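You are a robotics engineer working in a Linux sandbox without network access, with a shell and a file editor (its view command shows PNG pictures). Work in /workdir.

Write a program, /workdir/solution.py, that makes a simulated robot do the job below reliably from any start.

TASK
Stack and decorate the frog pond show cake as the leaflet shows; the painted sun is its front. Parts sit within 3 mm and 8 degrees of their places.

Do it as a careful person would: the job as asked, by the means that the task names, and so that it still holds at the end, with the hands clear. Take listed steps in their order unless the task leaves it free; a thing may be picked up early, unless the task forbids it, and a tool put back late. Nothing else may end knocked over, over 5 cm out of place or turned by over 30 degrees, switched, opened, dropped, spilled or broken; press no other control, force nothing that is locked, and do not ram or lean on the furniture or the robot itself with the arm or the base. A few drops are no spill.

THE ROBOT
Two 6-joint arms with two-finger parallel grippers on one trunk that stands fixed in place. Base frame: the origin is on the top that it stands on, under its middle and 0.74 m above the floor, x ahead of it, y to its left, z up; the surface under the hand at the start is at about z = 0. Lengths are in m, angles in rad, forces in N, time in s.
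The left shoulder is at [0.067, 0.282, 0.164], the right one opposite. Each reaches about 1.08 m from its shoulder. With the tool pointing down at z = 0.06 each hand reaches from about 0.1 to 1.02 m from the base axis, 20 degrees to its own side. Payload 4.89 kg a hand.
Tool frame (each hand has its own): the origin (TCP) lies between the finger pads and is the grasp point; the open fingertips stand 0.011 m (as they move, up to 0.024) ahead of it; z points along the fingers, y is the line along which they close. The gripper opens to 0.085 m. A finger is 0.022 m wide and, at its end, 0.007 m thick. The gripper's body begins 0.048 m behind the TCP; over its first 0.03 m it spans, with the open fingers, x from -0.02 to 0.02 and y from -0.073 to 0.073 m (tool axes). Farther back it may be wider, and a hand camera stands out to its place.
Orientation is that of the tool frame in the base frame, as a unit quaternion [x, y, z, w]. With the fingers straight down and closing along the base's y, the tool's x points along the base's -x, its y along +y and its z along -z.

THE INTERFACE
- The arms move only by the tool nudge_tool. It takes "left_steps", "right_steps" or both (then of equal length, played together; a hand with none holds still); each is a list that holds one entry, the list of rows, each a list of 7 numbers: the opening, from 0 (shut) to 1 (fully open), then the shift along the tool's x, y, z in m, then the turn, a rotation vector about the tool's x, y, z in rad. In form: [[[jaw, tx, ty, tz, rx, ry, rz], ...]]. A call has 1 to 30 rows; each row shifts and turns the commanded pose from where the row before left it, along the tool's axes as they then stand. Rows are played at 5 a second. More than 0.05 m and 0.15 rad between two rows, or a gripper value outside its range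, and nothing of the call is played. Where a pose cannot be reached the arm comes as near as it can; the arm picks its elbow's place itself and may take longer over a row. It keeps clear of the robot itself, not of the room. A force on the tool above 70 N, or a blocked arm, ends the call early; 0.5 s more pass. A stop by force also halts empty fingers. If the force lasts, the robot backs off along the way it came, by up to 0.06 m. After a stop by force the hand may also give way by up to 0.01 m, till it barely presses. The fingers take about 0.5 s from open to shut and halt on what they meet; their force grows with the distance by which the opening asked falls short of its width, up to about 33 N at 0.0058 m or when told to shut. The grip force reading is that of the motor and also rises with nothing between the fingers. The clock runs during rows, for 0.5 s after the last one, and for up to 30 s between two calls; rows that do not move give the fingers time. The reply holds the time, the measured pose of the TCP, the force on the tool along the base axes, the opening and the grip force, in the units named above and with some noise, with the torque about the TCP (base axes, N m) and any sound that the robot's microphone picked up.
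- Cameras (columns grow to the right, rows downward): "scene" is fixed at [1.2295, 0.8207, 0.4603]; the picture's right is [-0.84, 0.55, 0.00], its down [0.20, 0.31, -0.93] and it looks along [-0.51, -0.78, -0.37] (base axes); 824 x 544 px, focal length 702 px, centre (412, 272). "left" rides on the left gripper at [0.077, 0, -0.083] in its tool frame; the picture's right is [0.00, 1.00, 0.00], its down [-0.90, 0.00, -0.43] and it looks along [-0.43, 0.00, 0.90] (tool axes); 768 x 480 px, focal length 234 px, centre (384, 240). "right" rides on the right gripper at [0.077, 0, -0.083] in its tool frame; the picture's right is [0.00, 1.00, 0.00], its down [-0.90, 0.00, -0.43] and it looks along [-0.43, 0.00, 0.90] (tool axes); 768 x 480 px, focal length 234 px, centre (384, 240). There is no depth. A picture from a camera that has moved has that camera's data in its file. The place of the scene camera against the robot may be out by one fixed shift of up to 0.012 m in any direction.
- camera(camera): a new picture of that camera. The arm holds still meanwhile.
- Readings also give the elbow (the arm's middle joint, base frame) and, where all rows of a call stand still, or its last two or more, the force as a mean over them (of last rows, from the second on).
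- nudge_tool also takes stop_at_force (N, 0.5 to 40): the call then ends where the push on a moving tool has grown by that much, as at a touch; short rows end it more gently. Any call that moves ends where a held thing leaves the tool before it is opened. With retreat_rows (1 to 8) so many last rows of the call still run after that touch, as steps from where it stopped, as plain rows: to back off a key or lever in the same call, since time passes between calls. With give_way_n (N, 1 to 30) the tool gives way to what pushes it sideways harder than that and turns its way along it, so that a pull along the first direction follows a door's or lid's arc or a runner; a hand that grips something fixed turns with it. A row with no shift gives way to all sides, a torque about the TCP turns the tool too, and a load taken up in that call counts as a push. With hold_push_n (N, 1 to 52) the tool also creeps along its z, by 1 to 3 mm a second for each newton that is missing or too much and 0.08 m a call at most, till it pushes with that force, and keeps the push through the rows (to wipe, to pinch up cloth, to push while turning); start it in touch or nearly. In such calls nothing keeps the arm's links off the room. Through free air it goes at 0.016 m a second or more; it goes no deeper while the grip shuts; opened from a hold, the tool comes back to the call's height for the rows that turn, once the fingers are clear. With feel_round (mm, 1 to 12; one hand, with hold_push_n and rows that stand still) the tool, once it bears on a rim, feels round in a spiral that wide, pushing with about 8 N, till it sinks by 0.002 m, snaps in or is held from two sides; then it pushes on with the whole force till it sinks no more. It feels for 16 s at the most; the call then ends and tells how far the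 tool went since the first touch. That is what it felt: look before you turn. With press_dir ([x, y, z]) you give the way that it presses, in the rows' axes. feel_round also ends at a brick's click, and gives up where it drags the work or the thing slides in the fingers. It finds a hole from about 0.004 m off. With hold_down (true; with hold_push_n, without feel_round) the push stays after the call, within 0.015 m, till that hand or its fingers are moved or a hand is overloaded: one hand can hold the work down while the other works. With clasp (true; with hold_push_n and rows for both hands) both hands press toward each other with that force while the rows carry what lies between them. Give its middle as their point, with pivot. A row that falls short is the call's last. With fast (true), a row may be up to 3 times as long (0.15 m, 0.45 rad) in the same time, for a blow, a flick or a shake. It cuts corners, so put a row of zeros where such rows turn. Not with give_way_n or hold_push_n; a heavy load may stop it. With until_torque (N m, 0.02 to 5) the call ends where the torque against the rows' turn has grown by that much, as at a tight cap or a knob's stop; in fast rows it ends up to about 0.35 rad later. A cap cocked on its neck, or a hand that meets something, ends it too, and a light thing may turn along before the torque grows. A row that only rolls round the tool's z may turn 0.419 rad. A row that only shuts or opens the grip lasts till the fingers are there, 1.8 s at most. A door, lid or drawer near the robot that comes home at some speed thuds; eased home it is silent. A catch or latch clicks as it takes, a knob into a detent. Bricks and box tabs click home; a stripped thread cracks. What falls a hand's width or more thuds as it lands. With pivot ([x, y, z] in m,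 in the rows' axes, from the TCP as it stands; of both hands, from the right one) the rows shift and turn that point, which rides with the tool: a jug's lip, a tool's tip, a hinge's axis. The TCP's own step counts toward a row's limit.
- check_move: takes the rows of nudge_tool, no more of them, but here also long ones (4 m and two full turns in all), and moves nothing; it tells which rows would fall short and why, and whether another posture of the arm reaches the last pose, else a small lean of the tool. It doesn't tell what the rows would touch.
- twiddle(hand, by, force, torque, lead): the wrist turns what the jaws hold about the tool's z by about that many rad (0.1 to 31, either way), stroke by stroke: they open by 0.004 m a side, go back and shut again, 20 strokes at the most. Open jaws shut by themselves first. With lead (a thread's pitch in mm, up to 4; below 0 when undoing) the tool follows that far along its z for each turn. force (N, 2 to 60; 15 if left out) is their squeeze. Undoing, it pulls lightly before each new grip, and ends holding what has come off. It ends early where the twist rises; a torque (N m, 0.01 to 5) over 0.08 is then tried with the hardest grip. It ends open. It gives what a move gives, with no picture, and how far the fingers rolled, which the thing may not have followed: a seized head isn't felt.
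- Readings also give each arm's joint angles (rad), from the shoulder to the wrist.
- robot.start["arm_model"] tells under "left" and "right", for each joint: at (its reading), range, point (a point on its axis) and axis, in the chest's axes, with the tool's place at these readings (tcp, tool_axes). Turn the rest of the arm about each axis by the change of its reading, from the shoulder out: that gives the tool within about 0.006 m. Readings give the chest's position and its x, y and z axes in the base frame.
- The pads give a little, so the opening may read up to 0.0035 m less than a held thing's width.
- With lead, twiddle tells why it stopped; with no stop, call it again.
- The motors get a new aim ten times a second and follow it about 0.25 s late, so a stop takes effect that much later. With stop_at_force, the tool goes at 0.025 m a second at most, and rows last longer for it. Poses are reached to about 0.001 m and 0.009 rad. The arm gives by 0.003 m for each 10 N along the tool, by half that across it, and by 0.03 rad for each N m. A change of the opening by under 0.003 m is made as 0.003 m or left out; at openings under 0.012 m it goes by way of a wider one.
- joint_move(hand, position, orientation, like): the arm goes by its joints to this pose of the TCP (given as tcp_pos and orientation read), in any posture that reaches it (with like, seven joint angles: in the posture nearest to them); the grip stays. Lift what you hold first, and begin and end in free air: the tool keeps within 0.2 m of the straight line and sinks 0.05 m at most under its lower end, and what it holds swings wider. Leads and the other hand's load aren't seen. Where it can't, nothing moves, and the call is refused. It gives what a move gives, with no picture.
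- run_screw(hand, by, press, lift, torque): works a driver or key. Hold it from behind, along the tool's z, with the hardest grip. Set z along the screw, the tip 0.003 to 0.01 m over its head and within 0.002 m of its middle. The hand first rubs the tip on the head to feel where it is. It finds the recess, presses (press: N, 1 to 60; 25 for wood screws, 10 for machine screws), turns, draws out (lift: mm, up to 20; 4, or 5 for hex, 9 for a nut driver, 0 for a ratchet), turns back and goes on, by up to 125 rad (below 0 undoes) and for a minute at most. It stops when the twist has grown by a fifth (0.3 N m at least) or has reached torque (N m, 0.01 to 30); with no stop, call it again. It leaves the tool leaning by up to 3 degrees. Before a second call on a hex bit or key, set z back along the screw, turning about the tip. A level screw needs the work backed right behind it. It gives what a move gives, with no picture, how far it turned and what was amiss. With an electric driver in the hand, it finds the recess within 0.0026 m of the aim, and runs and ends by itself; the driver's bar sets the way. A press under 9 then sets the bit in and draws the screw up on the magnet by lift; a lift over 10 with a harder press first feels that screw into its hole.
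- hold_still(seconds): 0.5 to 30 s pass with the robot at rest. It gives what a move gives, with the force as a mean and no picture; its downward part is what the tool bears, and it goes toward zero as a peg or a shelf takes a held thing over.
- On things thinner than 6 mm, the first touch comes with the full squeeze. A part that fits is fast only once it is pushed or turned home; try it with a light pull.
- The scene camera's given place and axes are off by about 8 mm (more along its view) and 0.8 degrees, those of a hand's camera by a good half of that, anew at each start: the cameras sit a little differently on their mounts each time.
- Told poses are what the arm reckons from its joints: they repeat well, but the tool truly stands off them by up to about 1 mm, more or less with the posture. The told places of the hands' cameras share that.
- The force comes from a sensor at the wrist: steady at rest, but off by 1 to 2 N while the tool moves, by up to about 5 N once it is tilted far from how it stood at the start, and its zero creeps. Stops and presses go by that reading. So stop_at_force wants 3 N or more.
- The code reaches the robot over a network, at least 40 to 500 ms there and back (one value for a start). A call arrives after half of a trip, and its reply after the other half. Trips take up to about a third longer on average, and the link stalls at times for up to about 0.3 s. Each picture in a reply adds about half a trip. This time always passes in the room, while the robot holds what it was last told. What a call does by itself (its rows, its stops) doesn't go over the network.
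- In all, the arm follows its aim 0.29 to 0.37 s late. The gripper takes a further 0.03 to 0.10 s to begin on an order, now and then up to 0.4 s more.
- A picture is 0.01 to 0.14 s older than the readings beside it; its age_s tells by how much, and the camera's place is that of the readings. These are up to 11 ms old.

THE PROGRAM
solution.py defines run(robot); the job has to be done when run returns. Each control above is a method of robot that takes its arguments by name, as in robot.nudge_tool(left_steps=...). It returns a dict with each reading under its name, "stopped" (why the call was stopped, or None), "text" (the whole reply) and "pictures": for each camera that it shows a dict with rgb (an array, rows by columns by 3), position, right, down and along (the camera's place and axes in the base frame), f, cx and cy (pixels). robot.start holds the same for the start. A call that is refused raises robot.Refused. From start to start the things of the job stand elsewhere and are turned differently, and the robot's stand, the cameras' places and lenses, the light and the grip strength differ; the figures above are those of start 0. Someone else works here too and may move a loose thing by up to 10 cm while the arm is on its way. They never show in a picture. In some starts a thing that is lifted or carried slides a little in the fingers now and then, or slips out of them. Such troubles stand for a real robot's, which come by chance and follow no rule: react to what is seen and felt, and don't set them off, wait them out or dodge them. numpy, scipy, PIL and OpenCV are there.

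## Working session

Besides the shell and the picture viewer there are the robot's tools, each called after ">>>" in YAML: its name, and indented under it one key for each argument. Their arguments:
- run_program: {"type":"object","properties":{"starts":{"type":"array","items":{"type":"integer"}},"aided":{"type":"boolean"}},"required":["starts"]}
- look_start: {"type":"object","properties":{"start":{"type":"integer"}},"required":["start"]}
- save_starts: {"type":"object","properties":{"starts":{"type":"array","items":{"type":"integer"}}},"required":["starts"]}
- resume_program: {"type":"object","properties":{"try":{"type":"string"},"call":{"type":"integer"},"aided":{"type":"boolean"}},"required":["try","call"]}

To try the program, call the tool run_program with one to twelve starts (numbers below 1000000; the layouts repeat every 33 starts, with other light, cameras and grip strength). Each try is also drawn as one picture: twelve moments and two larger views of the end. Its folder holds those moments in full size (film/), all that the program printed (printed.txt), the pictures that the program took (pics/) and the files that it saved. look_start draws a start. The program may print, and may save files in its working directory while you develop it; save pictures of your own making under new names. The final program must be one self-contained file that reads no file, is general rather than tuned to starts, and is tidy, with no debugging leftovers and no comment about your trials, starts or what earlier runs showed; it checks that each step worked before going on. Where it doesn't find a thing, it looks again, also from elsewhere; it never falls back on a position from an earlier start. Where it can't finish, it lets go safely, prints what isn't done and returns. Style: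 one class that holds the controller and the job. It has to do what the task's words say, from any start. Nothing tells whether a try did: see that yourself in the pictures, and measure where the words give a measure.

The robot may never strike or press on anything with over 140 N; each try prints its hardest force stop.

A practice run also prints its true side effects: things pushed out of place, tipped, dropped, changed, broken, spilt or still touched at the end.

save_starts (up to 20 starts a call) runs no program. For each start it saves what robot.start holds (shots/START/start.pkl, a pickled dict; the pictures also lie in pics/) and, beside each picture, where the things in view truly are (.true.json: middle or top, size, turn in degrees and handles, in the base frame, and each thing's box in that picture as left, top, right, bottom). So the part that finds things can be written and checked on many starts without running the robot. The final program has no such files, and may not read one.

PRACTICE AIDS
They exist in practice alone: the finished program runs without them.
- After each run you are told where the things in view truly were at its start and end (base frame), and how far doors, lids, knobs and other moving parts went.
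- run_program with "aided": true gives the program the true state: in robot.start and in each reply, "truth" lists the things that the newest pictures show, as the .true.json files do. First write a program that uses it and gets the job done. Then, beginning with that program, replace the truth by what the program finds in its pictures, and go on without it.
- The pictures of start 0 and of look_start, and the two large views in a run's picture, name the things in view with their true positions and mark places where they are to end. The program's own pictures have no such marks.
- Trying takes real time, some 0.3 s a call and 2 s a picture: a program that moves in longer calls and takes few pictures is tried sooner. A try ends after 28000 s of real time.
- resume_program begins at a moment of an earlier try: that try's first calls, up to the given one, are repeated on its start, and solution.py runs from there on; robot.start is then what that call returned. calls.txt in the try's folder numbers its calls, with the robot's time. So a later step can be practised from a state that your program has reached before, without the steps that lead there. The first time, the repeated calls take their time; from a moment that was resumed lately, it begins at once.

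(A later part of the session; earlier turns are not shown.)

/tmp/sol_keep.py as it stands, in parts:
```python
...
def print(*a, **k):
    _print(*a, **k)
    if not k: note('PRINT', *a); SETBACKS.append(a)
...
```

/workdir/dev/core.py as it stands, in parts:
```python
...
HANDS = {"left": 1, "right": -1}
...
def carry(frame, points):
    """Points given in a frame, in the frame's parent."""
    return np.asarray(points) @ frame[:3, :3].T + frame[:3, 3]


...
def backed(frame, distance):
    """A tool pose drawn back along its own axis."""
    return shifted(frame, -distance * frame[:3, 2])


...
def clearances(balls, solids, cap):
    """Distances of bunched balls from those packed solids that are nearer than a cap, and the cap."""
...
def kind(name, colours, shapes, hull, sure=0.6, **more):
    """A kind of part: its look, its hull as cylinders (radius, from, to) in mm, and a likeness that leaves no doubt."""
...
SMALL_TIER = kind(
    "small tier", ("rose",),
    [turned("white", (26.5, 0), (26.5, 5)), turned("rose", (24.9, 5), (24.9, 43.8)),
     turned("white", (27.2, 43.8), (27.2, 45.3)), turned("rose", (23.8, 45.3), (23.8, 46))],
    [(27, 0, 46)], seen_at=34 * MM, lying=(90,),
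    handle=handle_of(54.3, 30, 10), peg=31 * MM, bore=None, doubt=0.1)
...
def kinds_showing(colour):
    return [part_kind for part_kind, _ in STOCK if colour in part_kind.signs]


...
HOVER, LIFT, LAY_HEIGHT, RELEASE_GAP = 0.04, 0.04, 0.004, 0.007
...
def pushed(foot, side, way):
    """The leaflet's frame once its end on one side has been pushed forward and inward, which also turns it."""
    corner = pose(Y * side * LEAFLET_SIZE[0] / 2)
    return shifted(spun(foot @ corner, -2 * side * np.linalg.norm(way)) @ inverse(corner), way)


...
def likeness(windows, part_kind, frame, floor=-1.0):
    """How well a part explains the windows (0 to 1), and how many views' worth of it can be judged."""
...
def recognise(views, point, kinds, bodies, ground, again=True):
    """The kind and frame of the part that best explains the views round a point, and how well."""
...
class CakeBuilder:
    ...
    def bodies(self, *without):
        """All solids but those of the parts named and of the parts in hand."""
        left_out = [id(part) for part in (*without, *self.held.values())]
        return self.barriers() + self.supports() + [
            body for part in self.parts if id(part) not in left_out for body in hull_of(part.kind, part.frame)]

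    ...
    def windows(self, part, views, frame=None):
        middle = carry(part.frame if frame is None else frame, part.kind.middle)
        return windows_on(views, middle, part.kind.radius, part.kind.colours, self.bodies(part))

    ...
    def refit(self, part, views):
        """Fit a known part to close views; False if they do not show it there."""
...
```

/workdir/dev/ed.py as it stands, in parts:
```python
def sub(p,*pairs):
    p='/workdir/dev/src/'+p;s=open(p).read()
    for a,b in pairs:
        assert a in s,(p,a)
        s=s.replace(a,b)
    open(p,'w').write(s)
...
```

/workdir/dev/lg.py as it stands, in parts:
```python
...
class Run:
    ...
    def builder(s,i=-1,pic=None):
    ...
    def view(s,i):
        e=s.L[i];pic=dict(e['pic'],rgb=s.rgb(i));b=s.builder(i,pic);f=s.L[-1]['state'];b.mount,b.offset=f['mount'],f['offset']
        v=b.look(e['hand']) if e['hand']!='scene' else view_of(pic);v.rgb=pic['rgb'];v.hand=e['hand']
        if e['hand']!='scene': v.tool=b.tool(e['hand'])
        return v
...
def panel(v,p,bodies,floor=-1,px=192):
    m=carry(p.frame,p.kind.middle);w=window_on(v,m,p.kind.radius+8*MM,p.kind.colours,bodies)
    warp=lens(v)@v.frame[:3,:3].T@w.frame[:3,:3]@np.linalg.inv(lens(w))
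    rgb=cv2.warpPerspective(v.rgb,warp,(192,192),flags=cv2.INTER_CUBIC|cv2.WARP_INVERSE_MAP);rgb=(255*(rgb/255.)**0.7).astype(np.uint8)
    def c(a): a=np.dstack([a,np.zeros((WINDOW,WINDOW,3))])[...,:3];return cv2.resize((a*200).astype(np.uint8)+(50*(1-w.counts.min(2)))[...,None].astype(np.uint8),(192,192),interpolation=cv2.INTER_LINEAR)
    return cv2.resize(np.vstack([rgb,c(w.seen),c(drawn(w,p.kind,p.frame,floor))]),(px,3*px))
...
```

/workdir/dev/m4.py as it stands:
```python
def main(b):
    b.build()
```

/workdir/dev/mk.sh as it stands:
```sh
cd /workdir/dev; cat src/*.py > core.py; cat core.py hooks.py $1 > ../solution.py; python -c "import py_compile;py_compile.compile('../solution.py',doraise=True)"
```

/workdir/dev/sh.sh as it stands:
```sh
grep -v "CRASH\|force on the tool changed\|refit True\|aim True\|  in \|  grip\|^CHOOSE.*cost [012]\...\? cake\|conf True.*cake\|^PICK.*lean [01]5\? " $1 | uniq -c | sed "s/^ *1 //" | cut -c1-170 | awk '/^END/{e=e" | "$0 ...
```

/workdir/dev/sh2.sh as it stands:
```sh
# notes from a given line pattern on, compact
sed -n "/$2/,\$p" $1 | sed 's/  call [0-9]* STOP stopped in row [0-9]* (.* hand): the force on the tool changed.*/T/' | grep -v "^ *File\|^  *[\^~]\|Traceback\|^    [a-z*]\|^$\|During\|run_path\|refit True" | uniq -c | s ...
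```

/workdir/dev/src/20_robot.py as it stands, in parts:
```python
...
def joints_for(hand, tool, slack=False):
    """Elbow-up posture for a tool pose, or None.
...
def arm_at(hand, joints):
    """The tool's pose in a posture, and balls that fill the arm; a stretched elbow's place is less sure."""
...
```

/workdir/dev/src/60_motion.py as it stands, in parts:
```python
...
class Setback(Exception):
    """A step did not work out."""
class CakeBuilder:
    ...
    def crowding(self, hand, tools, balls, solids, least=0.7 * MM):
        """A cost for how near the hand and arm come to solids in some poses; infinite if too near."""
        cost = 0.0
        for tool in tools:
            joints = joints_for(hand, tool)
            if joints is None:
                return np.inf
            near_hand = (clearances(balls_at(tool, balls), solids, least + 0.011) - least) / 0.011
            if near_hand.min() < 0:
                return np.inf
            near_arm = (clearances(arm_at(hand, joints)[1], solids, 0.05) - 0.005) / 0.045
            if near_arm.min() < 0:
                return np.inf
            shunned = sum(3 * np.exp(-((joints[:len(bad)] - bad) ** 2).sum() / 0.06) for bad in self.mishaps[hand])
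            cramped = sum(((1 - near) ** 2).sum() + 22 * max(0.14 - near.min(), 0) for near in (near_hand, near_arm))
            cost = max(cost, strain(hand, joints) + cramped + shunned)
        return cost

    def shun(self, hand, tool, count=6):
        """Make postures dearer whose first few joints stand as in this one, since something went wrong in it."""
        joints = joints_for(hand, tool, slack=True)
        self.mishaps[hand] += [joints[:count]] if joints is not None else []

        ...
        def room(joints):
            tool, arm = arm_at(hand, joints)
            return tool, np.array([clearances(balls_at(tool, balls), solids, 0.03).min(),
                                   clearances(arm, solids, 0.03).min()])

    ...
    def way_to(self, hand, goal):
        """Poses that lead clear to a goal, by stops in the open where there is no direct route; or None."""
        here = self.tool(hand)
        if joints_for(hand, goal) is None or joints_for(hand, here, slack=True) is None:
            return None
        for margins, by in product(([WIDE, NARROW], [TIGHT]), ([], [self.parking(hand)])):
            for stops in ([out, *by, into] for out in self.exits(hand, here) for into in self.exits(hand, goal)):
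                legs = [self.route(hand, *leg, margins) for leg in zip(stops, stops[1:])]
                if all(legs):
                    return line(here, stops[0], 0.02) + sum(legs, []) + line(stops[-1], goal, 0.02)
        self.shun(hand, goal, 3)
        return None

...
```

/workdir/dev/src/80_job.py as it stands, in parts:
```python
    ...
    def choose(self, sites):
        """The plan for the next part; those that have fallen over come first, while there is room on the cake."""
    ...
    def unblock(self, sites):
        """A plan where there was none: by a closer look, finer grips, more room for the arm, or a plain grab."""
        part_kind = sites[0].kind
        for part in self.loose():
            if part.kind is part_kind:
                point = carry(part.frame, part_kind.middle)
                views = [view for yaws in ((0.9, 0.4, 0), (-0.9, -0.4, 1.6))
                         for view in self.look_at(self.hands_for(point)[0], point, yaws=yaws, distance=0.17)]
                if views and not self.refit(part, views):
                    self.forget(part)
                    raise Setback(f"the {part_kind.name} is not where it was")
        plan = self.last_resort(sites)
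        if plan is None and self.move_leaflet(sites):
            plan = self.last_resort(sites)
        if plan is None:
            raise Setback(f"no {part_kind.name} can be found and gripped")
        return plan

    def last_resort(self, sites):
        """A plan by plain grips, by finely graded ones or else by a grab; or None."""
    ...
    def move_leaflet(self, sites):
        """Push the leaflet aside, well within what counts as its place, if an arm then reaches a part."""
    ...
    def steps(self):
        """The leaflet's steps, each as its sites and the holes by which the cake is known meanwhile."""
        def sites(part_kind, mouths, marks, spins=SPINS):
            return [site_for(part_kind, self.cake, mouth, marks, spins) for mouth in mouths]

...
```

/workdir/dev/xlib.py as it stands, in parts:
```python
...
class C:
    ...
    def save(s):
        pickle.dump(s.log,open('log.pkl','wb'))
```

```bash
cd /workdir/dev; cat src/30_models.py
```

```text
# ---------------------------------------------------------------- the things of the job

# A colour is a box in (log red/green, log blue/green, brightness), each taken against the
# table's pink, with the softness of its edges.
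COLOURS = {
    "green": ((-9, -0.28), (-9, -0.22), (0.0, 9), 0.20),
    "magenta": ((0.15, 0.5), (-0.01, 0.25), (0.08, 9), 0.10),
    "crimson": ((0.33, 9), (0.16, 9), (-1, 9), 0.12),
    "white": ((-0.42, -0.055), (-0.13, 0.14), (0.0, 9), 0.06),
    "brown": ((0.11, 9), (-9, -0.09), (0.0, 0.62), 0.08),
    "teal": ((-9, -0.5), (-0.13, 0.12), (0.3, 9), 0.05),
    "yellow": ((-0.26, -0.02), (-9, -0.28), (0.4, 9), 0.05),
    "rose": ((0.075, 9), (-0.01, 9), (0.0, 9), 0.05),
    "pond": ((-9, -0.24), (-9, 9), (0.3, 9), 0.05),
    "wood": ((-0.06, 0.16), (-9, -0.17), (0.4, 9), 0.03),
    "table": ((-0.07, 0.09), (-0.07, 0.07), (0.3, 9), 0.02),
}
ALL_COLOURS = tuple(COLOURS)


def holes_round(radius, degrees, bore, height=0.0):
    """Holes on a circle, each as (x, y, z, radius)."""
    return [(*(radius * level(np.radians(angle)) + Z * height), bore) for angle in degrees]


NARROW_BORE, WIDE_BORE, SOCKET_BORE = 0.0032, 0.0062, 0.0066

# The cake's frame lies in its top, with y toward the bank and the sun at -y.
CAKE_TOP, CAKE_RADIUS, DRUM_RADIUS = 0.082, 0.096, 0.121
BANK = holes_round(0.068, range(38, 143, 26), 0.03)
PILLAR_HOLES = holes_round(0.0396, (45, 135, 225, 315), WIDE_BORE)
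PAD_HOLES = holes_round(0.077, (0, 216, 288), NARROW_BORE)
LILY_HOLES = holes_round(0.077, (180, 252, 324), NARROW_BORE)
BULRUSH_HOLES = holes_round(0.077, (90, 58, 122), NARROW_BORE)
CAKE_HOLES = PILLAR_HOLES + PAD_HOLES + LILY_HOLES + BULRUSH_HOLES
PILLAR_TOPS = holes_round(0.0396, (45, 135, 225, 315), SOCKET_BORE, 0.050)
TIER_HOLES = holes_round(0.040, (0, 90, 180, 270), NARROW_BORE, 0.062)
CANDLE_HOLES = holes_round(0.040, (0, 90, 180, 270), NARROW_BORE, 0.104)
FROG_HOLE = (0, 0, 0.150, WIDE_BORE)
DOWEL_TOP = (0, 0, 0.135)
TABLE_LENGTH, LEAFLET_SIZE, LEAFLET_LEAN = 1.2, (0.424, 0.306), np.radians(30)
BOARDS = [
    Record(half=(0.119, 0.089), height=0.024,
           holes=[(x, y, 0, NARROW_BORE) for x in (-0.093, 0.031, 0.093) for y in (-0.062, 0, 0.062)]
           + [(-0.031, 0, 0, WIDE_BORE)]),
    Record(half=(0.104, 0.049), height=0.028,
           holes=[(x, y, 0, WIDE_BORE if x < 0 else NARROW_BORE)
                  for x in (-0.081, -0.027, 0.027, 0.081) for y in (-0.027, 0.027)])]


def turned(colour, *profile, share=1.0):
    """A convex turned shape from (radius, height) pairs in mm."""
    return np.vstack([ring(radius, height) for radius, height in profile]) * MM, colour, share


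def egg(colour, middle, radii, share=1.0):
    """An ellipsoid, in mm."""
    ball = np.vstack([ring(np.cos(a), np.sin(a), 14) for a in np.linspace(-1.4, 1.4, 8)])
    return (ball * radii + middle) * MM, colour, share


def peg(radius, length):
    return turned("white", (radius * 0.6, 0), (radius, 3.5), (radius, length))


SPINS = np.radians(np.arange(0, 360, 15))
LEANS = np.arange(-180, 180, 15)


def grips_of(leans=LEANS, slides=(0, -6, 6), shares=(1, 0.6, 0.3)):
    """Grips as (effort, lean of the part in the hand, slide along the pads, share of the full depth)."""
    return sorted((1.2 * min(lean ** 2, 1.2 * abs(lean)) + 0.03 * abs(slide) + 1.2 * (1 - share), lean, slide * MM, share)
                  for lean in np.radians(leans) for slide in slides for share in shares)


FINE_GRIPS = grips_of(range(-180, 180, 5), (0, -4, 4, -8, 8))


def handle_of(width, height, depth, *grips):
    """A place to grip a part: its width, its height on the part and how far the fingertips go past it, in mm."""
    return Record(width=width * MM, height=height * MM, depth=depth * MM, grips=grips_of(*grips))


PEG_HANDLE = handle_of(6, 5.5, 6, np.union1d(LEANS, (-140, -130, -125, 125, 130, 140)), (0, -4, 4, -7, 7))


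def kind(name, colours, shapes, hull, sure=0.6, **more):
    """A kind of part: its look, its hull as cylinders (radius, from, to) in mm, and a likeness that leaves no doubt."""
    hull = np.array(hull) * MM
    points = np.vstack([shape[0] for shape in shapes])
    ends = np.cumsum([0] + [len(shape[0]) for shape in shapes])
    middle = Z * hull[:, 2].max() / 2
    skin = np.vstack([ring(radius, height, 8 + int(radius / MM)) for radius, low, high in hull
                      for height in np.linspace(low, high, 2 + int((high - low) / 0.008))])
    return Record(name=name, colours=colours, shapes=shapes, hull=hull, points=points, middle=middle,
                  balls=bunched(np.column_stack([skin, np.zeros(len(skin))])),
                  spans=[slice(*span) for span in zip(ends, ends[1:])],
                  middles=np.array([shape[0].mean(0) for shape in shapes]),
                  radius=np.linalg.norm(points - middle, axis=1).max(), height=hull[:, 2].max(),
                  sure=sure, likeness=0.75 * sure,
                  **{"round": True, "signs": colours[:1], "doubt": 0.06, "bore": NARROW_BORE, **more})


PILLAR = kind(
    "pillar", ("white",),
    [turned("white", (3, 0), (4.7, 3.5), (4.7, 18)), turned("white", (10.3, 18), (10.3, 21.7)),
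     turned("white", (6.2, 21.7), (6.2, 58.4)), turned("white", (9.5, 58.4), (9.5, 68.2))],
    [(6, 0, 18), (10.5, 18, 22), (7.5, 22, 56), (10, 56, 68)], seen_at=36 * MM, lying=(90,),
    sure=0.72, handle=handle_of(20.4, 62, 10), peg=18 * MM, bore=WIDE_BORE)
PAD = kind(
    "lily pad", ("green", "white"),
    [peg(3, 18), turned("green", (10, 18), (14.6, 20.3), (15.2, 28.2))],
    [(3, 0, 18), (15.5, 18, 28)], seen_at=23 * MM, lying=(57, 90, 180),
    sure=0.75, handle=handle_of(30.6, 24, 3.4), peg=18 * MM)
LILY = kind(
    "water lily", ("magenta", "green", "white"),
    [peg(2.6, 18), turned("green", (5.3, 18), (10.9, 23.2), (10.9, 24)),
     turned("magenta", (8.6, 23.4), (11.8, 25.9), (11.8, 27.7)),
     turned("magenta", (7, 27.7), (10.5, 32.5)), egg(None, (0, 0, 31.1), (5.6, 5.6, 1))],
    [(3, 0, 18), (14, 18, 35)], seen_at=27 * MM, lying=(65, 90, 180),
    sure=0.55, signs=("magenta", "green"), handle=handle_of(28, 26, 5), peg=18 * MM)
BULRUSH = kind(
    "bulrush", ("brown", "green"),
    [turned(None, (1.8, 0), (3, 3.5), (3, 16)), turned("green", (4.7, 16), (4.7, 17.9), (1.5, 24)),
     turned("green", (1.5, 24), (1.5, 52.8)), turned("brown", (3, 52.8), (5.5, 56.4), (5.5, 79.3), (3, 82.9)),
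     turned("green", (1.2, 82.9), (0.7, 90.1))],
    [(3, 0, 16), (6, 16, 22), (3, 22, 52), (6, 52, 82), (1.5, 82, 91)], seen_at=67 * MM, lying=(90,),
    sure=0.42, handle=handle_of(12.5, 68, 12), peg=16 * MM)
CANDLE = kind(
    "candle", ("crimson",),
    [peg(3, 13), turned("white", (6.5, 13), (7, 17.4)), turned("crimson", (4.2, 18.5), (4.2, 52.3), share=0.62),
     turned("crimson", (4.2, 52.3), (4.2, 58.6))],
    [(3, 0, 13), (7, 13, 18), (5, 18, 59), (1, 59, 62)], seen_at=37 * MM, lying=(92,),
    sure=0.45, peg=13 * MM,
    handle=handle_of(10.1, 51, 12, np.union1d(LEANS, range(-35, 36, 5)), (0, -4, 4, -8, 8), (1, 0.6, 0.3, 0)))
FROG = kind(
    "frog", ("green",),
    [peg(6, 14), egg("green", (0, 4.1, 25.6), (15.2, 13.9, 8.9)), egg("green", (0, -5.5, 33.8), (14, 11.2, 7.8))]
    + [shape for side in (-1, 1) for shape in (
        egg("green", (side * 7.5, -6.2, 43.2), 3.9), egg("white", (side * 7.5, -10.8, 43.5), 2.2),
        egg("green", (side * 12.7, 4.2, 18.9), (5.1, 10.6, 5.8)), egg("green", (side * 9.8, -11.6, 15), (4.5, 4.5, 3)))],
    [(6, 0, 12), (19, 12, 34), (15, 34, 48)], seen_at=28 * MM, lying=(75,),
    sure=0.68, handle=handle_of(35.3, 26, 8), peg=12 * MM, bore=WIDE_BORE, round=False)
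MIDDLE_TIER = kind(
    "middle tier", ("yellow",),
    [turned("white", (56, 8), (56, 11.7)), turned("yellow", (50.4, 11.7), (50.4, 59.5), share=0.5),
     turned("white", (49.8, 59.5), (49.8, 61.4)), turned("yellow", (48.2, 61.4), (48.2, 62)),
     turned("white", (5.5, 62), (5.5, 93.5))],
    [(46, 0, 8), (56, 8, 15), (52, 15, 63), (6, 63, 93)], seen_at=58 * MM, lying=(),
    handle=handle_of(12, 80, 11), peg=8 * MM, bore=None, doubt=1)
SMALL_TIER = kind(
    "small tier", ("rose",),
    [turned("white", (26.5, 0), (26.5, 5)), turned("rose", (24.9, 5), (24.9, 43.8)),
     turned("white", (27.2, 43.8), (27.2, 45.3)), turned("rose", (23.8, 45.3), (23.8, 46))],
    [(27, 0, 46)], seen_at=34 * MM, lying=(90,),
    handle=handle_of(54.3, 30, 10), peg=31 * MM, bore=None, doubt=0.1)
STOCK = [(MIDDLE_TIER, 1), (SMALL_TIER, 1), (BULRUSH, 3), (CANDLE, 4), (PILLAR, 4),
         (LILY, 3), (PAD, 3), (FROG, 1)]


def kinds_showing(colour):
    return [part_kind for part_kind, _ in STOCK if colour in part_kind.signs]


def hull_of(part_kind, frame):
    colours = {shape[1] for shape in part_kind.shapes if shape[1]}
    if colours & {"magenta", "rose", "crimson"}:
        colours |= {"magenta", "rose"}
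    colours.add("teal")
    return [solid(frame @ pose(Z * (low + high) / 2), (radius, (high - low) / 2), tuple(colours))
            for radius, low, high in part_kind.hull]


def upright(frame):
    return frame[2, 2] > 0.9


def spun(frame, angle):
    return frame @ pose(rotation=turn(Z * angle))


HOVER, LIFT, LAY_HEIGHT, RELEASE_GAP = 0.04, 0.04, 0.004, 0.007
PICK_GAPS = 0.012, 0.006


def grip_on(handle, lean, slide, share):
    """A part's frame in the tool's, for one of the grips."""
    point = (slide, 0, tip_reach(handle.width) - share * handle.depth)
    return pose(point, turn(Y * lean) @ pointing_down(0)) @ pose(-Z * handle.height)


def grip_spins(part, fine):
    """The turns about its axis at which a part may be taken: a lying one only with fingers about level."""
    x, y, z = part.frame[2, :3]
    if abs(z) > 0.9:
        return np.append(SPINS, SPINS + SPINS[1] / 2) if fine else SPINS
    slants = (0, 10, -10, 20, -20, 30, -30) if fine else (0, 20, -20)
    return np.radians([slant + half for slant in slants for half in (0, 180)]) - np.arctan2(y, x)


def grabs_at(part, floor):
    """Tool poses that span a part from any level direction, however it lies, each with the part's width there."""
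    head, skin = carry(part.frame, Z * part.kind.seen_at), carry(part.frame, part.kind.balls[:, :3])
    for yaw in SPINS:
        across = level(yaw + np.pi / 2)
        extent = (skin - head) @ across
        for lean in np.radians(range(-45, 46, 15)) if np.ptp(extent) < 0.06 else ():
            rotation = pointing_down(yaw) @ turn(Y * lean)
            depth = min(0.008, (head[2] - floor - 0.0035 - 0.011 * abs(np.sin(lean))) / np.cos(lean))
            for slide in (0, -0.005, 0.005) if depth > 0 else ():
                middle = head + across * (extent.max() + extent.min()) / 2 + slide * rotation[:, 0]
                yield backed(pose(middle, rotation), tip_reach(np.ptp(extent)) - depth), np.ptp(extent)


def standoff(part_kind, in_hand):
    """How far short of home a pegged part is let go, so that the fingertips stay off the surface."""
    tips = carry(inverse(in_hand), [(x, 0, tip_reach(part_kind.handle.width)) for x in (-0.011, 0.011)])
    return max(0, part_kind.peg + 2.5 * MM - tips[:, 2].min()) if part_kind.bore else 0


def site_for(part_kind, base, mouth, marks, spins=SPINS):
    """A place for a part on a base. Its foot enters at the point `mouth`; the holes `marks` show the way."""
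    return Record(kind=part_kind, base=base, seat=pose(np.array(mouth[:3]) - Z * part_kind.peg), marks=marks,
                  spins=spins, depth=part_kind.peg, handle=part_kind.handle, price=0, filled=False)


def seats_of(sites):
    """All frames that a part may take in some sites, each with its site."""
    return [(site, spun(site.base.frame @ site.seat, spin)) for site in sites for spin in site.spins]


def hover_pose(site, seat, in_hand):
    return shifted(seat, Z * (site.depth + HOVER)) @ inverse(in_hand)


def sits_in(part, site):
    """Whether a part is in its place in a site."""
    off = inverse(site.base.frame @ site.seat) @ part.frame
    return (np.linalg.norm(carry(off, Z * part.kind.seen_at) - Z * part.kind.seen_at) < 3 * MM
            and angle_between(Z, off[:3, 2]) < 0.1 and (part.kind.round or abs(heading(off)) < 0.09))


def sheet_of(foot):
    """The frame in the leaflet's face at the middle of its foot, with z up the sheet."""
    return foot @ pose(rotation=turn(-Y * LEAFLET_LEAN))


def pushed(foot, side, way):
    """The leaflet's frame once its end on one side has been pushed forward and inward, which also turns it."""
    corner = pose(Y * side * LEAFLET_SIZE[0] / 2)
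    return shifted(spun(foot @ corner, -2 * side * np.linalg.norm(way)) @ inverse(corner), way)


# Where to feel for a hole; farthest along x, the way in which the fingers do not centre a part.
PECKS = np.vstack([np.zeros(3), ring(0.0017, 0, 6), ring(0.0033, 0, 12), np.outer((5, -5, 6.7, -6.7), X * MM)])
```

```bash
cd /workdir/dev; cat ed.py; cat > p.py <<'E'
from ed import *
sub('60_motion.py',
('''            near_arm = (clearances(arm_at(hand, joints)[1], solids, 0.05) - 0.005) / 0.045
            if near_arm.min() < 0:
                return np.inf
            shunned = sum(3 * np.exp(-((joints[:len(bad)] - bad) ** 2).sum() / 0.06) for bad in self.mishaps[hand])
''','''            shunned = sum(3 * np.exp(-((joints[:len(bad)] - bad) ** 2).sum() / 0.06) for bad in self.mishaps[hand])
            near_arm = (clearances(arm_at(hand, joints)[1], solids, 0.05) - 0.005) / 0.045
            if near_arm.min() < 0.07 * min(shunned, 3):
                return np.inf
'''),
('''        """Make postures dearer whose first few joints stand as in this one, since something went wrong in it."""''',
'''        """Note a mishap: postures whose first few joints stand as in this one become dearer and need more room."""'''))
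sub('80_job.py',
('''        if plan is None:
            raise Setback(f"no {part_kind.name} can be found and gripped")''','''        if plan is None:
            self.mishaps = {hand: [] for hand in HANDS}
            raise Setback(f"no {part_kind.name} can be found and gripped")'''))
E
python p.py; sh mk.sh m4.py; cat > f3.py <<'E'
from e2 import *
r=Run('025_start131');b=r.builder(88);b.mishaps={'left':[],'right':[]}
S=b.steps()[6][0]
def push(hand,start,way): b.leaflet.frame=pushed(b.leaflet.frame,HANDS[hand],way);print('PUSH',hand,way)
b.push_leaflet=push
for k in range(6):
    t=time.process_time();b.fine=False
    pl=b.choose(S)
    if pl is None:
        pl=b.last_resort(S);print('last resort',pl and pl.cost)
        if pl is None and b.move_leaflet(S): pl=b.last_resort(S)
    if pl is None: print('none');break
    b.opening[pl.hand]=pl.opening
    w=b.way_to(pl.hand,backed(pl.tool,HOVER))
    print(k,round(pl.cost,1),'cake' if pl.sites[0].base is b.cake else 'other',joints_for(pl.hand,pl.tool),bool(w),round(time.process_time()-t),flush=True)
    if w: break
    b.shun(pl.hand,pl.tool)
E
python f3.py
```

```text
def sub(p,*pairs):
    p='/workdir/dev/src/'+p;s=open(p).read()
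    for a,b in pairs:
        assert a in s,(p,a)
        s=s.replace(a,b)
    open(p,'w').write(s)
def between(p,a,b,new):
    p='/workdir/dev/src/'+p;s=open(p).read();i=s.index(a);j=s.index(b,i) if b else len(s)
    open(p,'w').write(s[:i]+new+s[j:])
0 9.7 cake [ 0.499   0.9634  1.0917  0.8007 -0.7696 -0.5936] False 16
last resort 8.23453232671017
1 8.2 cake [ 0.4121  1.1757  0.6216  0.9513 -0.5332  2.7938] False 30
last resort 34.74474458762029
2 34.7 other [ 0.5705  0.8059  1.9222 -0.4154 -1.0907 -2.0323] False 68
last resort 36.24555201058888
3 36.2 other [ 0.5613  0.8163  1.5128  0.5755 -1.0428 -0.9266] False 65
last resort None
PUSH left [ 0.0269 -0.0291  0.    ]
4 1.5 cake [ 0.2027  0.6066  1.7037 -0.2577  0.0469 -0.1762] True 66
```

```bash
cd /workdir/dev; cat sum.sh; sh sum.sh 025 "75 76 77"
```

```text
for s in $2; do echo "== $s"; sh sh.sh ../runs/$1_start$s/notes.txt | grep -v "^FORGET [345][0-9] \|^SEARCH [345][0-9] \|^CHOOSE.*cost [345]\...\? cake\|^PICK.* 0.0 sc.*lean [0-3]\|^PRINT.*was stopped" | cut -c1-125; done
== 75
PICK 112-120 pic36 right pillar [984.3 -56.6   0. ] 0.0 sc 0.77 lean 45 spin 90 gap 19.2 Fz 1.3
      2 FORGET 185 pic50 lily pad [891.1 451.7   0. ] 0.91
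PRINT setback: the lily pad is not where it was
SEARCH 190 pic52 missing [] t 410
CHOOSE left water lily [650.7 144.4   2.3] 65.6 cost 6.33 cake cpu 83
PICK 215-226 pic59 left water lily [651.2 143.8   1.4] 65.0 sc 0.71 lean 60 spin 90 gap 27.2 Fz 0.5
CHOOSE left water lily [768.9 462.1  35.8] 178.5 cost 8.28 TABLE cpu 93
PICK 324-335 pic64 left water lily [768.7 461.6  35. ] 180.0 sc 0.71 lean 120 spin 90 gap 6.0 Fz 1.7
cpu 160 sim 1405.2 calls 718 pics 122

== 76
CHOOSE left lily pad [932.1 287.1   1.4] 56.1 cost 6.02 cake cpu 45
PICK 136-145 pic38 left lily pad [931.9 286.9   1.5] 57.0 sc 0.87 lean 60 spin 90 gap 30.0 Fz -0.2
FORGET 372 pic77 middle tier [ 616.2 -457.2    1. ] 0.57
PRINT setback: what the hand closed on is not as wide as a middle tier
SEARCH 377 pic79 missing [] t 825
PICK 497-506 pic105 right candle [ 875.7 -183.7   11.7] 0.0 sc 0.71 lean 5 spin 90 gap 10.0 Fz -1.2
PICK 518-529 pic109 right candle [ 821.6 -184.    11.7] 0.0 sc 0.69 lean 5 spin 90 gap 10.0 Fz -0.9
cpu 155 sim 1216.2 calls 543 pics 113

== 77
PICK 210-218 pic54 left water lily [818.3 406.9   1.4] 65.0 sc 0.64 lean 45 spin 90 gap 28.0 Fz -1.4
CHOOSE left water lily [678.5 463.2  34.7] 179.5 cost 8.22 TABLE cpu 106
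      2 FORGET 234 pic58 water lily [678.5 463.1  35. ] 0.65
PRINT setback: the water lily is not where it was
SEARCH 239 pic60 missing [] t 592
CHOOSE left water lily [738.5 439.7  34.7] 177.1 cost 8.4 TABLE cpu 116
PICK 239-248 pic62 left water lily [737.8 439.   35. ] 180.0 sc 0.69 lean 120 spin 90 gap 5.9 Fz 1.3
  refit False small tier pic90 [ 914.1 -234.7    0.1] 1.3 0.87
FORGET 387 pic90 small tier [ 914.1 -234.7    0.1] 0.87
PRINT setback: the small tier is not where it was
SEARCH 392 pic92 missing [] t 952
  refit False small tier pic93 [ 913.3 -235.1   -1.1] 1.9 0.84
FORGET 394 pic93 small tier [ 913.3 -235.1   -1.1] 0.84
PRINT setback: the small tier is not where it was
SEARCH 399 pic95 missing [] t 968
CHOOSE left frog [884.3 270.5  19.5] 94.1 cost 13.23 TABLE cpu 149
PICK 419-428 pic101 left frog [885.4 269.9  18.1] 94.9 sc 0.9 lean 105 spin 54 gap 34.7 Fz 0.8
PICK 435-446 pic104 left frog [829.2 491.9  18.3] 93.2 sc 0.9 lean 60 spin 47 gap 34.4 Fz -1.5
PICK 529-537 pic122 right candle [ 762.3 -133.5   11.8] 0.0 sc 0.62 lean 5 spin 90 gap 10.1 Fz -0.1
cpu 207 sim 1354.9 calls 551 pics 126
```

```bash
cd /workdir/dev; sed -i 's/self.shun(hand, goal, 3)/self.shun(hand, goal, 2)/' src/60_motion.py; sh mk.sh m4.py; python f3.py; grep -H LEAFLET ../runs/*/notes.txt | cut -c1-150; cat src/75_watch.py
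```

```text
0 9.7 cake [ 0.499   0.9634  1.0917  0.8007 -0.7696 -0.5936] False 16
last resort None
PUSH left [ 0.0269 -0.0291  0.    ]
1 1.5 cake [0.2201 0.6689 1.48   0.     0.     0.6206] True 66
../runs/017_start57/notes.txt:LEAFLET left [ 0.0314 -0.0242  0.    ] [ 13.6 -28.1   0. ] -4.0 0.002369854656685516
../runs/017_start60/notes.txt:LEAFLET left [ 0.0545 -0.0319  0.    ] [ 23.4 -28.3   0. ] -7.3 0.0026536824129877734
../runs/017_start73/notes.txt:LEAFLET left [ 0.0295 -0.0264  0.    ] [ 10.2 -26.    0. ] -3.8 0.0030103681493246492
../runs/022_start95/notes.txt:LEAFLET left [ 0.0282 -0.0278  0.    ] [ 12.3 -25.3   0. ] -3.9 0.0024129922432730155
    # ------------------------------------------------------------ keeping track

    def loose(self):
        return [part for part in self.parts if not part.placed and all(part is not held for held in self.held.values())]

    def known(self, part):
        return any(part is other for other in self.parts)

    def forget(self, part):
        point = carry(part.frame, part.kind.middle)
        self.last_seen = np.append(point[:2], self.ground(point))
        self.parts = [other for other in self.parts if other is not part]

    def windows(self, part, views, frame=None):
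        middle = carry(part.frame if frame is None else frame, part.kind.middle)
        return windows_on(views, middle, part.kind.radius, part.kind.colours, self.bodies(part))

    def cake_strayed(self, view):
        """Whether a view shows the pond where the cake should not be."""
        tells = telling(view, view.free.shape, 4, ("teal",), self.bodies())[..., 0] & (view.free[2::4, 2::4] > 0)
        stray = opened(tells & (matte(view.colour[2::4, 2::4], "teal") > 0.5), 3)
        return stray.sum() * (4 * (view.frame[2, 3] - CAKE_TOP) / view.f) ** 2 > 400 * MM ** 2

    def move_cake(self, frame):
        """Note a new frame for the cake and for all that it bears."""
        change = frame @ inverse(self.cake.frame)
        for thing in [self.cake] + [part for part in self.parts if part.placed]:
            thing.frame = change @ thing.frame

    def find_cake_again(self, hand, view):
        """Find the cake in this view or, failing that, from straight above."""
        for attempt in range(4):
            frame, found = cake_in(view, heading(self.cake.frame), self.marks)
            if frame is not None and len(found) < 3:
                frame, found = max([(frame, found), cake_in(view, None, self.marks)], key=lambda fit: len(fit[1]) >= 4)
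            if frame is not None and (attempt or len(found) >= 3):
                self.move_cake(pose((*frame[:2, 3], CAKE_TOP), (frame if len(found) >= 3 else self.cake.frame)[:3, :3]))
                if not self.cake_strayed(view) and (len(found) >= 3 or attempt == 3):
                    return
            self.shift(hand, Z * 0.02, still=0)
            view, = self.look_at(hand, self.cake.frame[:3, 3], distance=0.4 - 0.05 * attempt) or [self.look(hand)]
        raise Setback("the cake is not to be seen")

    def check_supports(self, hand, views):
        """Place the cake and the boards anew where these views show them elsewhere."""
        for view in views:
            for board in self.boards:
                frame = find_board([view], board)
                if frame is not None and len(spot_holes([view], frame, board.holes, 2 * MM)) >= 4:
                    board.frame = frame
            if self.cake_strayed(view):
                self.find_cake_again(hand, view)

    def watch(self, hand):
        """A new view; whatever it shows to have been moved is looked for again."""
        view = self.look(hand)
        if self.cake_strayed(view):
            self.find_cake_again(hand, view)
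        for part in self.loose():
            if np.linalg.norm((part.frame - view.frame)[:3, 3]) < 0.3:
                score, judged = likeness(self.windows(part, [view]), part.kind, part.frame, self.ground_of(part))
                if judged > 0.7 and score < 0.15:
                    self.forget(part)
        return view

    def refit(self, part, views):
        """Fit a known part to close views; False if they do not show it there."""
        part_kind = part.kind

        def fitted(start):
            windows, floor = self.windows(part, views, start), self.ground(carry(start, Z * part_kind.seen_at))
            if not windows:
                return 0, start
            free = fit_part(windows, part_kind, start, any_way(part_kind, start, rise=0.003, tilt=0.15), floor)
            score, judged = likeness(windows, part_kind, free, floor)
            fits = [(score - part_kind.doubt, free)]
            for frame in (free, start):
                off, tilt = min((abs(angle_between(Z, frame[:3, 2]) - tilt), tilt) for tilt in np.radians((0, *part_kind.lying)))
                if (part_kind.round or not tilt) and (len(fits) == 1 or fits[1][0] < fits[0][0]):
                    rest = self.at_rest(part_kind, windows, frame, tilt, floor)
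                    fits.append((likeness(windows, part_kind, rest, floor)[0] + (frame is free and off < 0.09), rest))
            frame = max(fits, key=lambda fit: fit[0])[1]
            return max(score, likeness(windows, part_kind, frame, floor)[0]) * min(judged / 0.4, 1), frame

        score, frame = fitted(part.frame)
        if score < part_kind.sure + 0.1:
            guess = recognise(views, carry(frame, Z * part_kind.seen_at), kinds_showing(part_kind.signs[0]),
                              self.bodies(part), self.ground)
            if guess and guess.kind is not part_kind and guess.score > score + 0.06:
                return False
            other = fitted(guess.frame) if guess and guess.kind is part_kind else (0, None)
            if other[0] > score + 0.03:
                score, frame = other
        if score < part_kind.likeness:
            return False
        part.score, part.frame = score, frame
        return part_kind is not MIDDLE_TIER or self.fit_tier(part, views)

    def at_rest(self, part_kind, windows, frame, tilt, floor):
        """The best fit of a part that rests at a given tilt, on the floor or in a hole in it."""
        point, axis = carry(frame, Z * part_kind.seen_at), frame[:3, 2]
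        ray, lies = unit(point - windows[0].frame[:3, 3]), abs(np.cos(tilt)) < 0.9
        rotation = turn(Z * (np.arctan2(axis[1], axis[0]) if lies else heading(frame))) @ turn(Y * tilt)
        holes = [carry(base.frame, hole[:3]) for base in self.boards for hole in base.holes]
        holes += [carry(self.cake.frame, hole[:3]) for hole in CAKE_HOLES + CANDLE_HOLES + [FROG_HOLE, DOWEL_TOP]]
        ways = freedom([(X, 0.02), (Y, 0.02)], [(Z, 0.5)] * int(lies or not part_kind.round))
        fits = []
        for foot in [floor] + [floor - part_kind.peg] * int(floor > 0.02 and not tilt):
            start = pose(point - part_kind.seen_at * rotation[:, 2], rotation)
            start = shifted(start, ray * (foot - lowest(part_kind, start)) / min(ray[2], -0.4))
            start = shifted(start, Z * (foot - lowest(part_kind, start)))
            fit = fit_part(windows, part_kind, start, ways, floor, (3, 2, 1.2, 1.2, 1.2))
            in_hole = np.linalg.norm(np.array(holes) - (*fit[:2, 3], floor), axis=1).min() < 4 * MM
            fits.append((likeness(windows, part_kind, fit, floor)[0] + 0.25 * (foot < floor and in_hole), fit))
        return max(fits, key=lambda item: item[0])[1]

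    def fit_tier(self, part, views):
        """Place the middle tier exactly, and find its turn, by its candle holes."""
        fits = [fit_holes(views, spun(part.frame, yaw), TIER_HOLES, (0.006, 0.002), (0.01, 0.01, 0.0003, 0.3))
                for yaw in np.radians(range(0, 90, 10))]
        frame, found = max(fits, key=lambda fit: len(fit[1]))
        if len(found) >= 3:
            part.frame = frame
        return len(found) >= 3
```

```bash
cd /workdir/dev; sh sh2.sh ../runs/025_start76/notes.txt "CHOOSE right middle" 16; grep -n "middle" ../runs/025_start76/notes.txt | grep refit;  sh sh2.sh ../runs/025_start77/notes.txt "CHOOSE right small" 14; sh sh2.sh ../runs/025_start75/notes.txt "CHOOSE left water" 40; cat d10.py d1.py
```

```text
CHOOSE right middle tier [ 617.9 -460.7    2.6] 11.0 cost 0.36 cake cpu 96
FORGET 372 pic77 middle tier [ 616.2 -457.2    1. ] 0.57
PRINT setback: what the hand closed on is not as wide as a middle tier
SEARCH 377 pic79 missing [] t 825
CHOOSE right middle tier [ 613.3 -398.5   -0.5] 1.0 cost 0.24 cake cpu 98
PICK 377-388 pic81 right middle tier [ 611.7 -399.7   -0.3] 0.0 sc 0.94 lean 15 spin 15 gap 11.8 Fz -2.3
  aim True [-0.9  0.1  0. ]
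  grip pic83 [ 0.1 -0.1  0.4] [-0. -0.  0.] sc 0.85
  in [ 0.1  0.5 -0.9] F [-0.7 -0.7  1.8] calls 8
  conf True pic84 0.88 [ 0.  0. -0.] cake t 878
CHOOSE right small tier [ 984.3 -236.4   -0.1] 1.1 cost 0.6 cake cpu 99
PICK 404-413 pic86 right small tier [ 984.1 -236.5    0. ] 0.0 sc 0.94 lean 30 spin 120 gap 54.8 Fz -1.1
  grip pic87 [0.1 0.2 0.1] [-0. -0.  0.] sc 0.95
  aim True [-1.   0.1 -0.2]
  in [-0.2  0.1  0. ] F [-1.8 -1.7  1.7] calls 6
  conf True pic88 0.59 [ 0.  0. -0.] cake t 921
121:  refit True middle tier pic76 [ 617.3 -457.    -0.1] 0.0 0.94
122:  refit True middle tier pic77 [ 616.2 -457.2    1. ] 0.0 0.57
127:  refit True middle tier pic80 [ 611.7 -399.7   -0.1] 0.0 0.97
128:  refit True middle tier pic81 [ 611.7 -399.7   -0.3] 0.0 0.94
CHOOSE right small tier [ 914.1 -234.7    0.1] 1.3 cost 0.22 cake cpu 143
  refit False small tier pic90 [ 914.1 -234.7    0.1] 1.3 0.87
FORGET 387 pic90 small tier [ 914.1 -234.7    0.1] 0.87
PRINT setback: the small tier is not where it was
SEARCH 392 pic92 missing [] t 952
CHOOSE right small tier [ 913.3 -235.1   -1.1] 1.9 cost 0.22 cake cpu 144
  refit False small tier pic93 [ 913.3 -235.1   -1.1] 1.9 0.84
FORGET 394 pic93 small tier [ 913.3 -235.1   -1.1] 0.84
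PRINT setback: the small tier is not where it was
SEARCH 399 pic95 missing [] t 968
CHOOSE right small tier [ 913.3 -235.4    0. ] 1.1 cost 0.23 cake cpu 145
PICK 399-410 pic97 right small tier [ 914.2 -234.5    0. ] 0.0 sc 0.95 lean 15 spin 45 gap 54.9 Fz 0.1
  grip pic98 [ 0.  -0.5  0.2] [ 0.1  0.  -0. ] sc 0.95
  aim True [0.7 0.5 0. ]
CHOOSE left water lily [650.7 144.4   2.3] 65.6 cost 6.33 cake cpu 83
PICK 215-226 pic59 left water lily [651.2 143.8   1.4] 65.0 sc 0.71 lean 60 spin 90 gap 27.2 Fz 0.5
  grip pic60 [0. 0. 0.] [0. 0. 0.] sc 0.71
  aim True [ 0.2  0.3 -0. ]
13T;  grip pic61 [0. 0. 0.] [0. 0. 0.] sc 0.71
  in [-0.9 -3.1  4.4] F [ 1.6 -4.6  0.6] calls 92
  conf True pic62 0.5 [ 0. -0.  0.] cake t 634
CHOOSE left water lily [768.9 462.1  35.8] 178.5 cost 8.28 TABLE cpu 93
PICK 324-335 pic64 left water lily [768.7 461.6  35. ] 180.0 sc 0.71 lean 120 spin 90 gap 6.0 Fz 1.7
  aim True [0. 0. 0.]
CHOOSE left water lily [803.  525.1   8.9] 74.9 cost 3.1 cake cpu 101
PICK 342-350 pic67 left water lily [804.3 525.6   1.4] 65.0 sc 0.62 lean 15 spin 90 gap 27.2 Fz 0.5
  grip pic68 [0.1 0.5 0.4] [ 0. -0. -0.] sc 0.77
  aim True [-0.2 -0.6 -0. ]
  in [-0.4 -0.5  9.6] F [ 0.9 -1.6  0.9] calls 6
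  conf True pic69 0.67 [-0. -0.  0.] cake t 739
CHOOSE left water lily [932.9 300.3   4.3] 5.8 cost 2.8 cake cpu 107
PICK 362-372 pic72 left water lily [931.9 298.3   7.2] 9.3 sc 0.81 lean 0 spin 90 gap 27.9 Fz 0.0
  grip pic73 [ 0.  -0.1  1.4] [-0.  0.  0.] sc 0.8
  aim True [-0.1  0.1  0. ]
5T;  grip pic74 [-0.   0.2 -1.8] [ 0. -0. -0.] sc 0.72
  in [-1.9 -4.   4.4] F [0.9 0.4 0.7] calls 102
  conf True pic75 0.69 [-0.  0.  0.] cake t 927
CHOOSE left bulrush [715.1 254.3   8.8] 2.6 cost 0.11 cake cpu 114
PICK 480-490 pic77 left bulrush [712.2 253.5   9. ] 0.0 sc 0.84 lean 0 spin 90 gap 12.3 Fz 0.0
  grip pic78 [-0.   0.4  1.6] [-0.1 -0.  -0. ] sc 0.75
  aim True [ 0.2 -0.5  0. ]
T;  in [-0.2  0.2 -1.5] F [ 0.7 -0.2  1.4] calls 7
  conf True pic79 0.77 [0. 0. 0.] cake t 964
CHOOSE left bulrush [711.1 316.1   8.1] 1.1 cost 0.03 cake cpu 115
PICK 502-513 pic81 left bulrush [712.  315.6   9. ] 0.0 sc 0.84 lean 0 spin 90 gap 12.3 Fz 0.2
  grip pic82 [-0.   0.2  0.5] [ 0. -0.  0.] sc 0.83
  aim True [ 0.2 -0.   0. ]
T;  in [-0.3 -0.4 -0.3] F [ 0.7 -0.3  1.5] calls 7
  conf True pic83 0.77 [-0.  0.  0.] cake t 1004
CHOOSE left bulrush [712.9 377.7   8.5] 0.5 cost 0.09 cake cpu 116
PICK 525-533 pic85 left bulrush [712.3 376.9   9. ] 0.0 sc 0.84 lean 0 spin 90 gap 12.3 Fz 0.0
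  grip pic86 [-0.  -0.   1.8] [-0.  0. -0.] sc 0.8
  aim True [0.2 0.3 0. ]
T;  in [-0.1  0.1 -1.9] F [ 0.6 -0.3  1.5] calls 7
from lg import *
r=Run(sys.argv[1]);ims=[]
for a in sys.argv[2:]:
    i=int(a);v=r.view(i);b=r.builder(i);h=v.hand;p=b.held[h]
    if p:
        p.frame=v.tool@p.in_hand; q=r.builder(i+1).held[h]
        pt=carry(p.frame,p.kind.middle);print(i,'in_hand',p.in_hand[:3,3],round(180-deg(p.in_hand)),'tool',v.tool[:3,3],v.tool[:3,2], 'gap',b.gap(h))
    else:
        q=r.builder(i+1).held[h]
        b2=r.builder(i+1); p=min(b.parts,key=lambda p:np.linalg.norm(p.frame[:3,3]-q.frame[:3,3])) if q else min(b.parts,key=lambda p:np.linalg.norm(p.frame[:2,3]-v.tool[:2,3]));p=q or p
        pt=carry(p.frame,p.kind.middle)
    ims.append(np.vstack([crop(v,pt,0.045,[],260),crop(v,pt,0.045,[p],260)]))
Image.fromarray(np.hstack(ims)).save('/workdir/v/a.png')
from lg import *
r=Run(sys.argv[1])
ims=[]
for i in map(int,sys.argv[2:]):
    v=r.view(i);b=r.builder(i);h=v.hand;p=b.held[h]
    ps=[]
    if p: p.frame=v.tool@p.in_hand; ps=[p]
    im=outline(v,ps,k=1)[:, 134:634].copy()
    ims.append(im); print(i,h,r.L[i]['by'][-3:-1],v.tool[:3,3],tint_of(v.rgb),p and p.kind.name)
while len(ims)%3: ims.append(ims[0]*0)
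Image.fromarray(np.vstack([np.hstack(ims[k:k+3]) for k in range(0,len(ims),3)])).resize((1260,len(ims)//3*403)).save('/workdir/v/a.png')
```

```bash
cd /workdir/dev; python d1.py 025_start77 90 93 96 && cp ../v/a.png ../v/b.png;  python d10.py 025_start75 71 72 73 74 75 && cp ../v/a.png ../v/c.png; cat > f4.py <<'E'
from lg import *
r=Run('025_start77')
for i in (90,93):
    b=r.builder(i);v=r.view(i);p=[p for p in b.parts if p.kind is SMALL_TIER][0]
    w=b.windows(p,[v]);print(i,likeness(w,p.kind,p.frame,0),b.refit(p,[v]))
    g=recognise([v],carry(p.frame,Z*p.kind.seen_at),kinds_showing('rose'),b.bodies(p),b.ground);print(g and (g.kind.name,g.score))
    Image.fromarray(panel(v,p,b.bodies(p))).save(f'/workdir/v/p{i}.png')
Image.fromarray(np.hstack([np.array(Image.open(f'/workdir/v/p{i}.png')) for i in (90,93)])).save('/workdir/v/a.png')
E
python f4.py
```

```text
90 right ['pick', 'watch'] [ 0.9279 -0.253   0.1427] [  0.1769   0.     216.    ] None
93 right ['pick', 'watch'] [ 0.929  -0.2515  0.1418] [  0.1921   0.     198.    ] None
96 right ['pick', 'watch'] [ 0.9285 -0.2532  0.1433] [  0.1924   0.     190.    ] None
73 in_hand [0.0059 0.     0.0483] 0 tool [ 0.7741 -0.0404  0.1705] [-0.0016 -0.0012 -1.    ] gap 0.0279
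74 in_hand [ 0.0059 -0.0001  0.0497] 0 tool [ 0.7722 -0.0446  0.118 ] [-0.0019  0.006  -1.    ] gap 0.0279
90 (np.float32(0.560424), np.float32(0.1812298)) False
('small tier', np.float64(0.2505786746740341))
93 (np.float32(0.7837601), np.float32(0.22316499)) False
('small tier', np.float64(0.3425184071063995))
```

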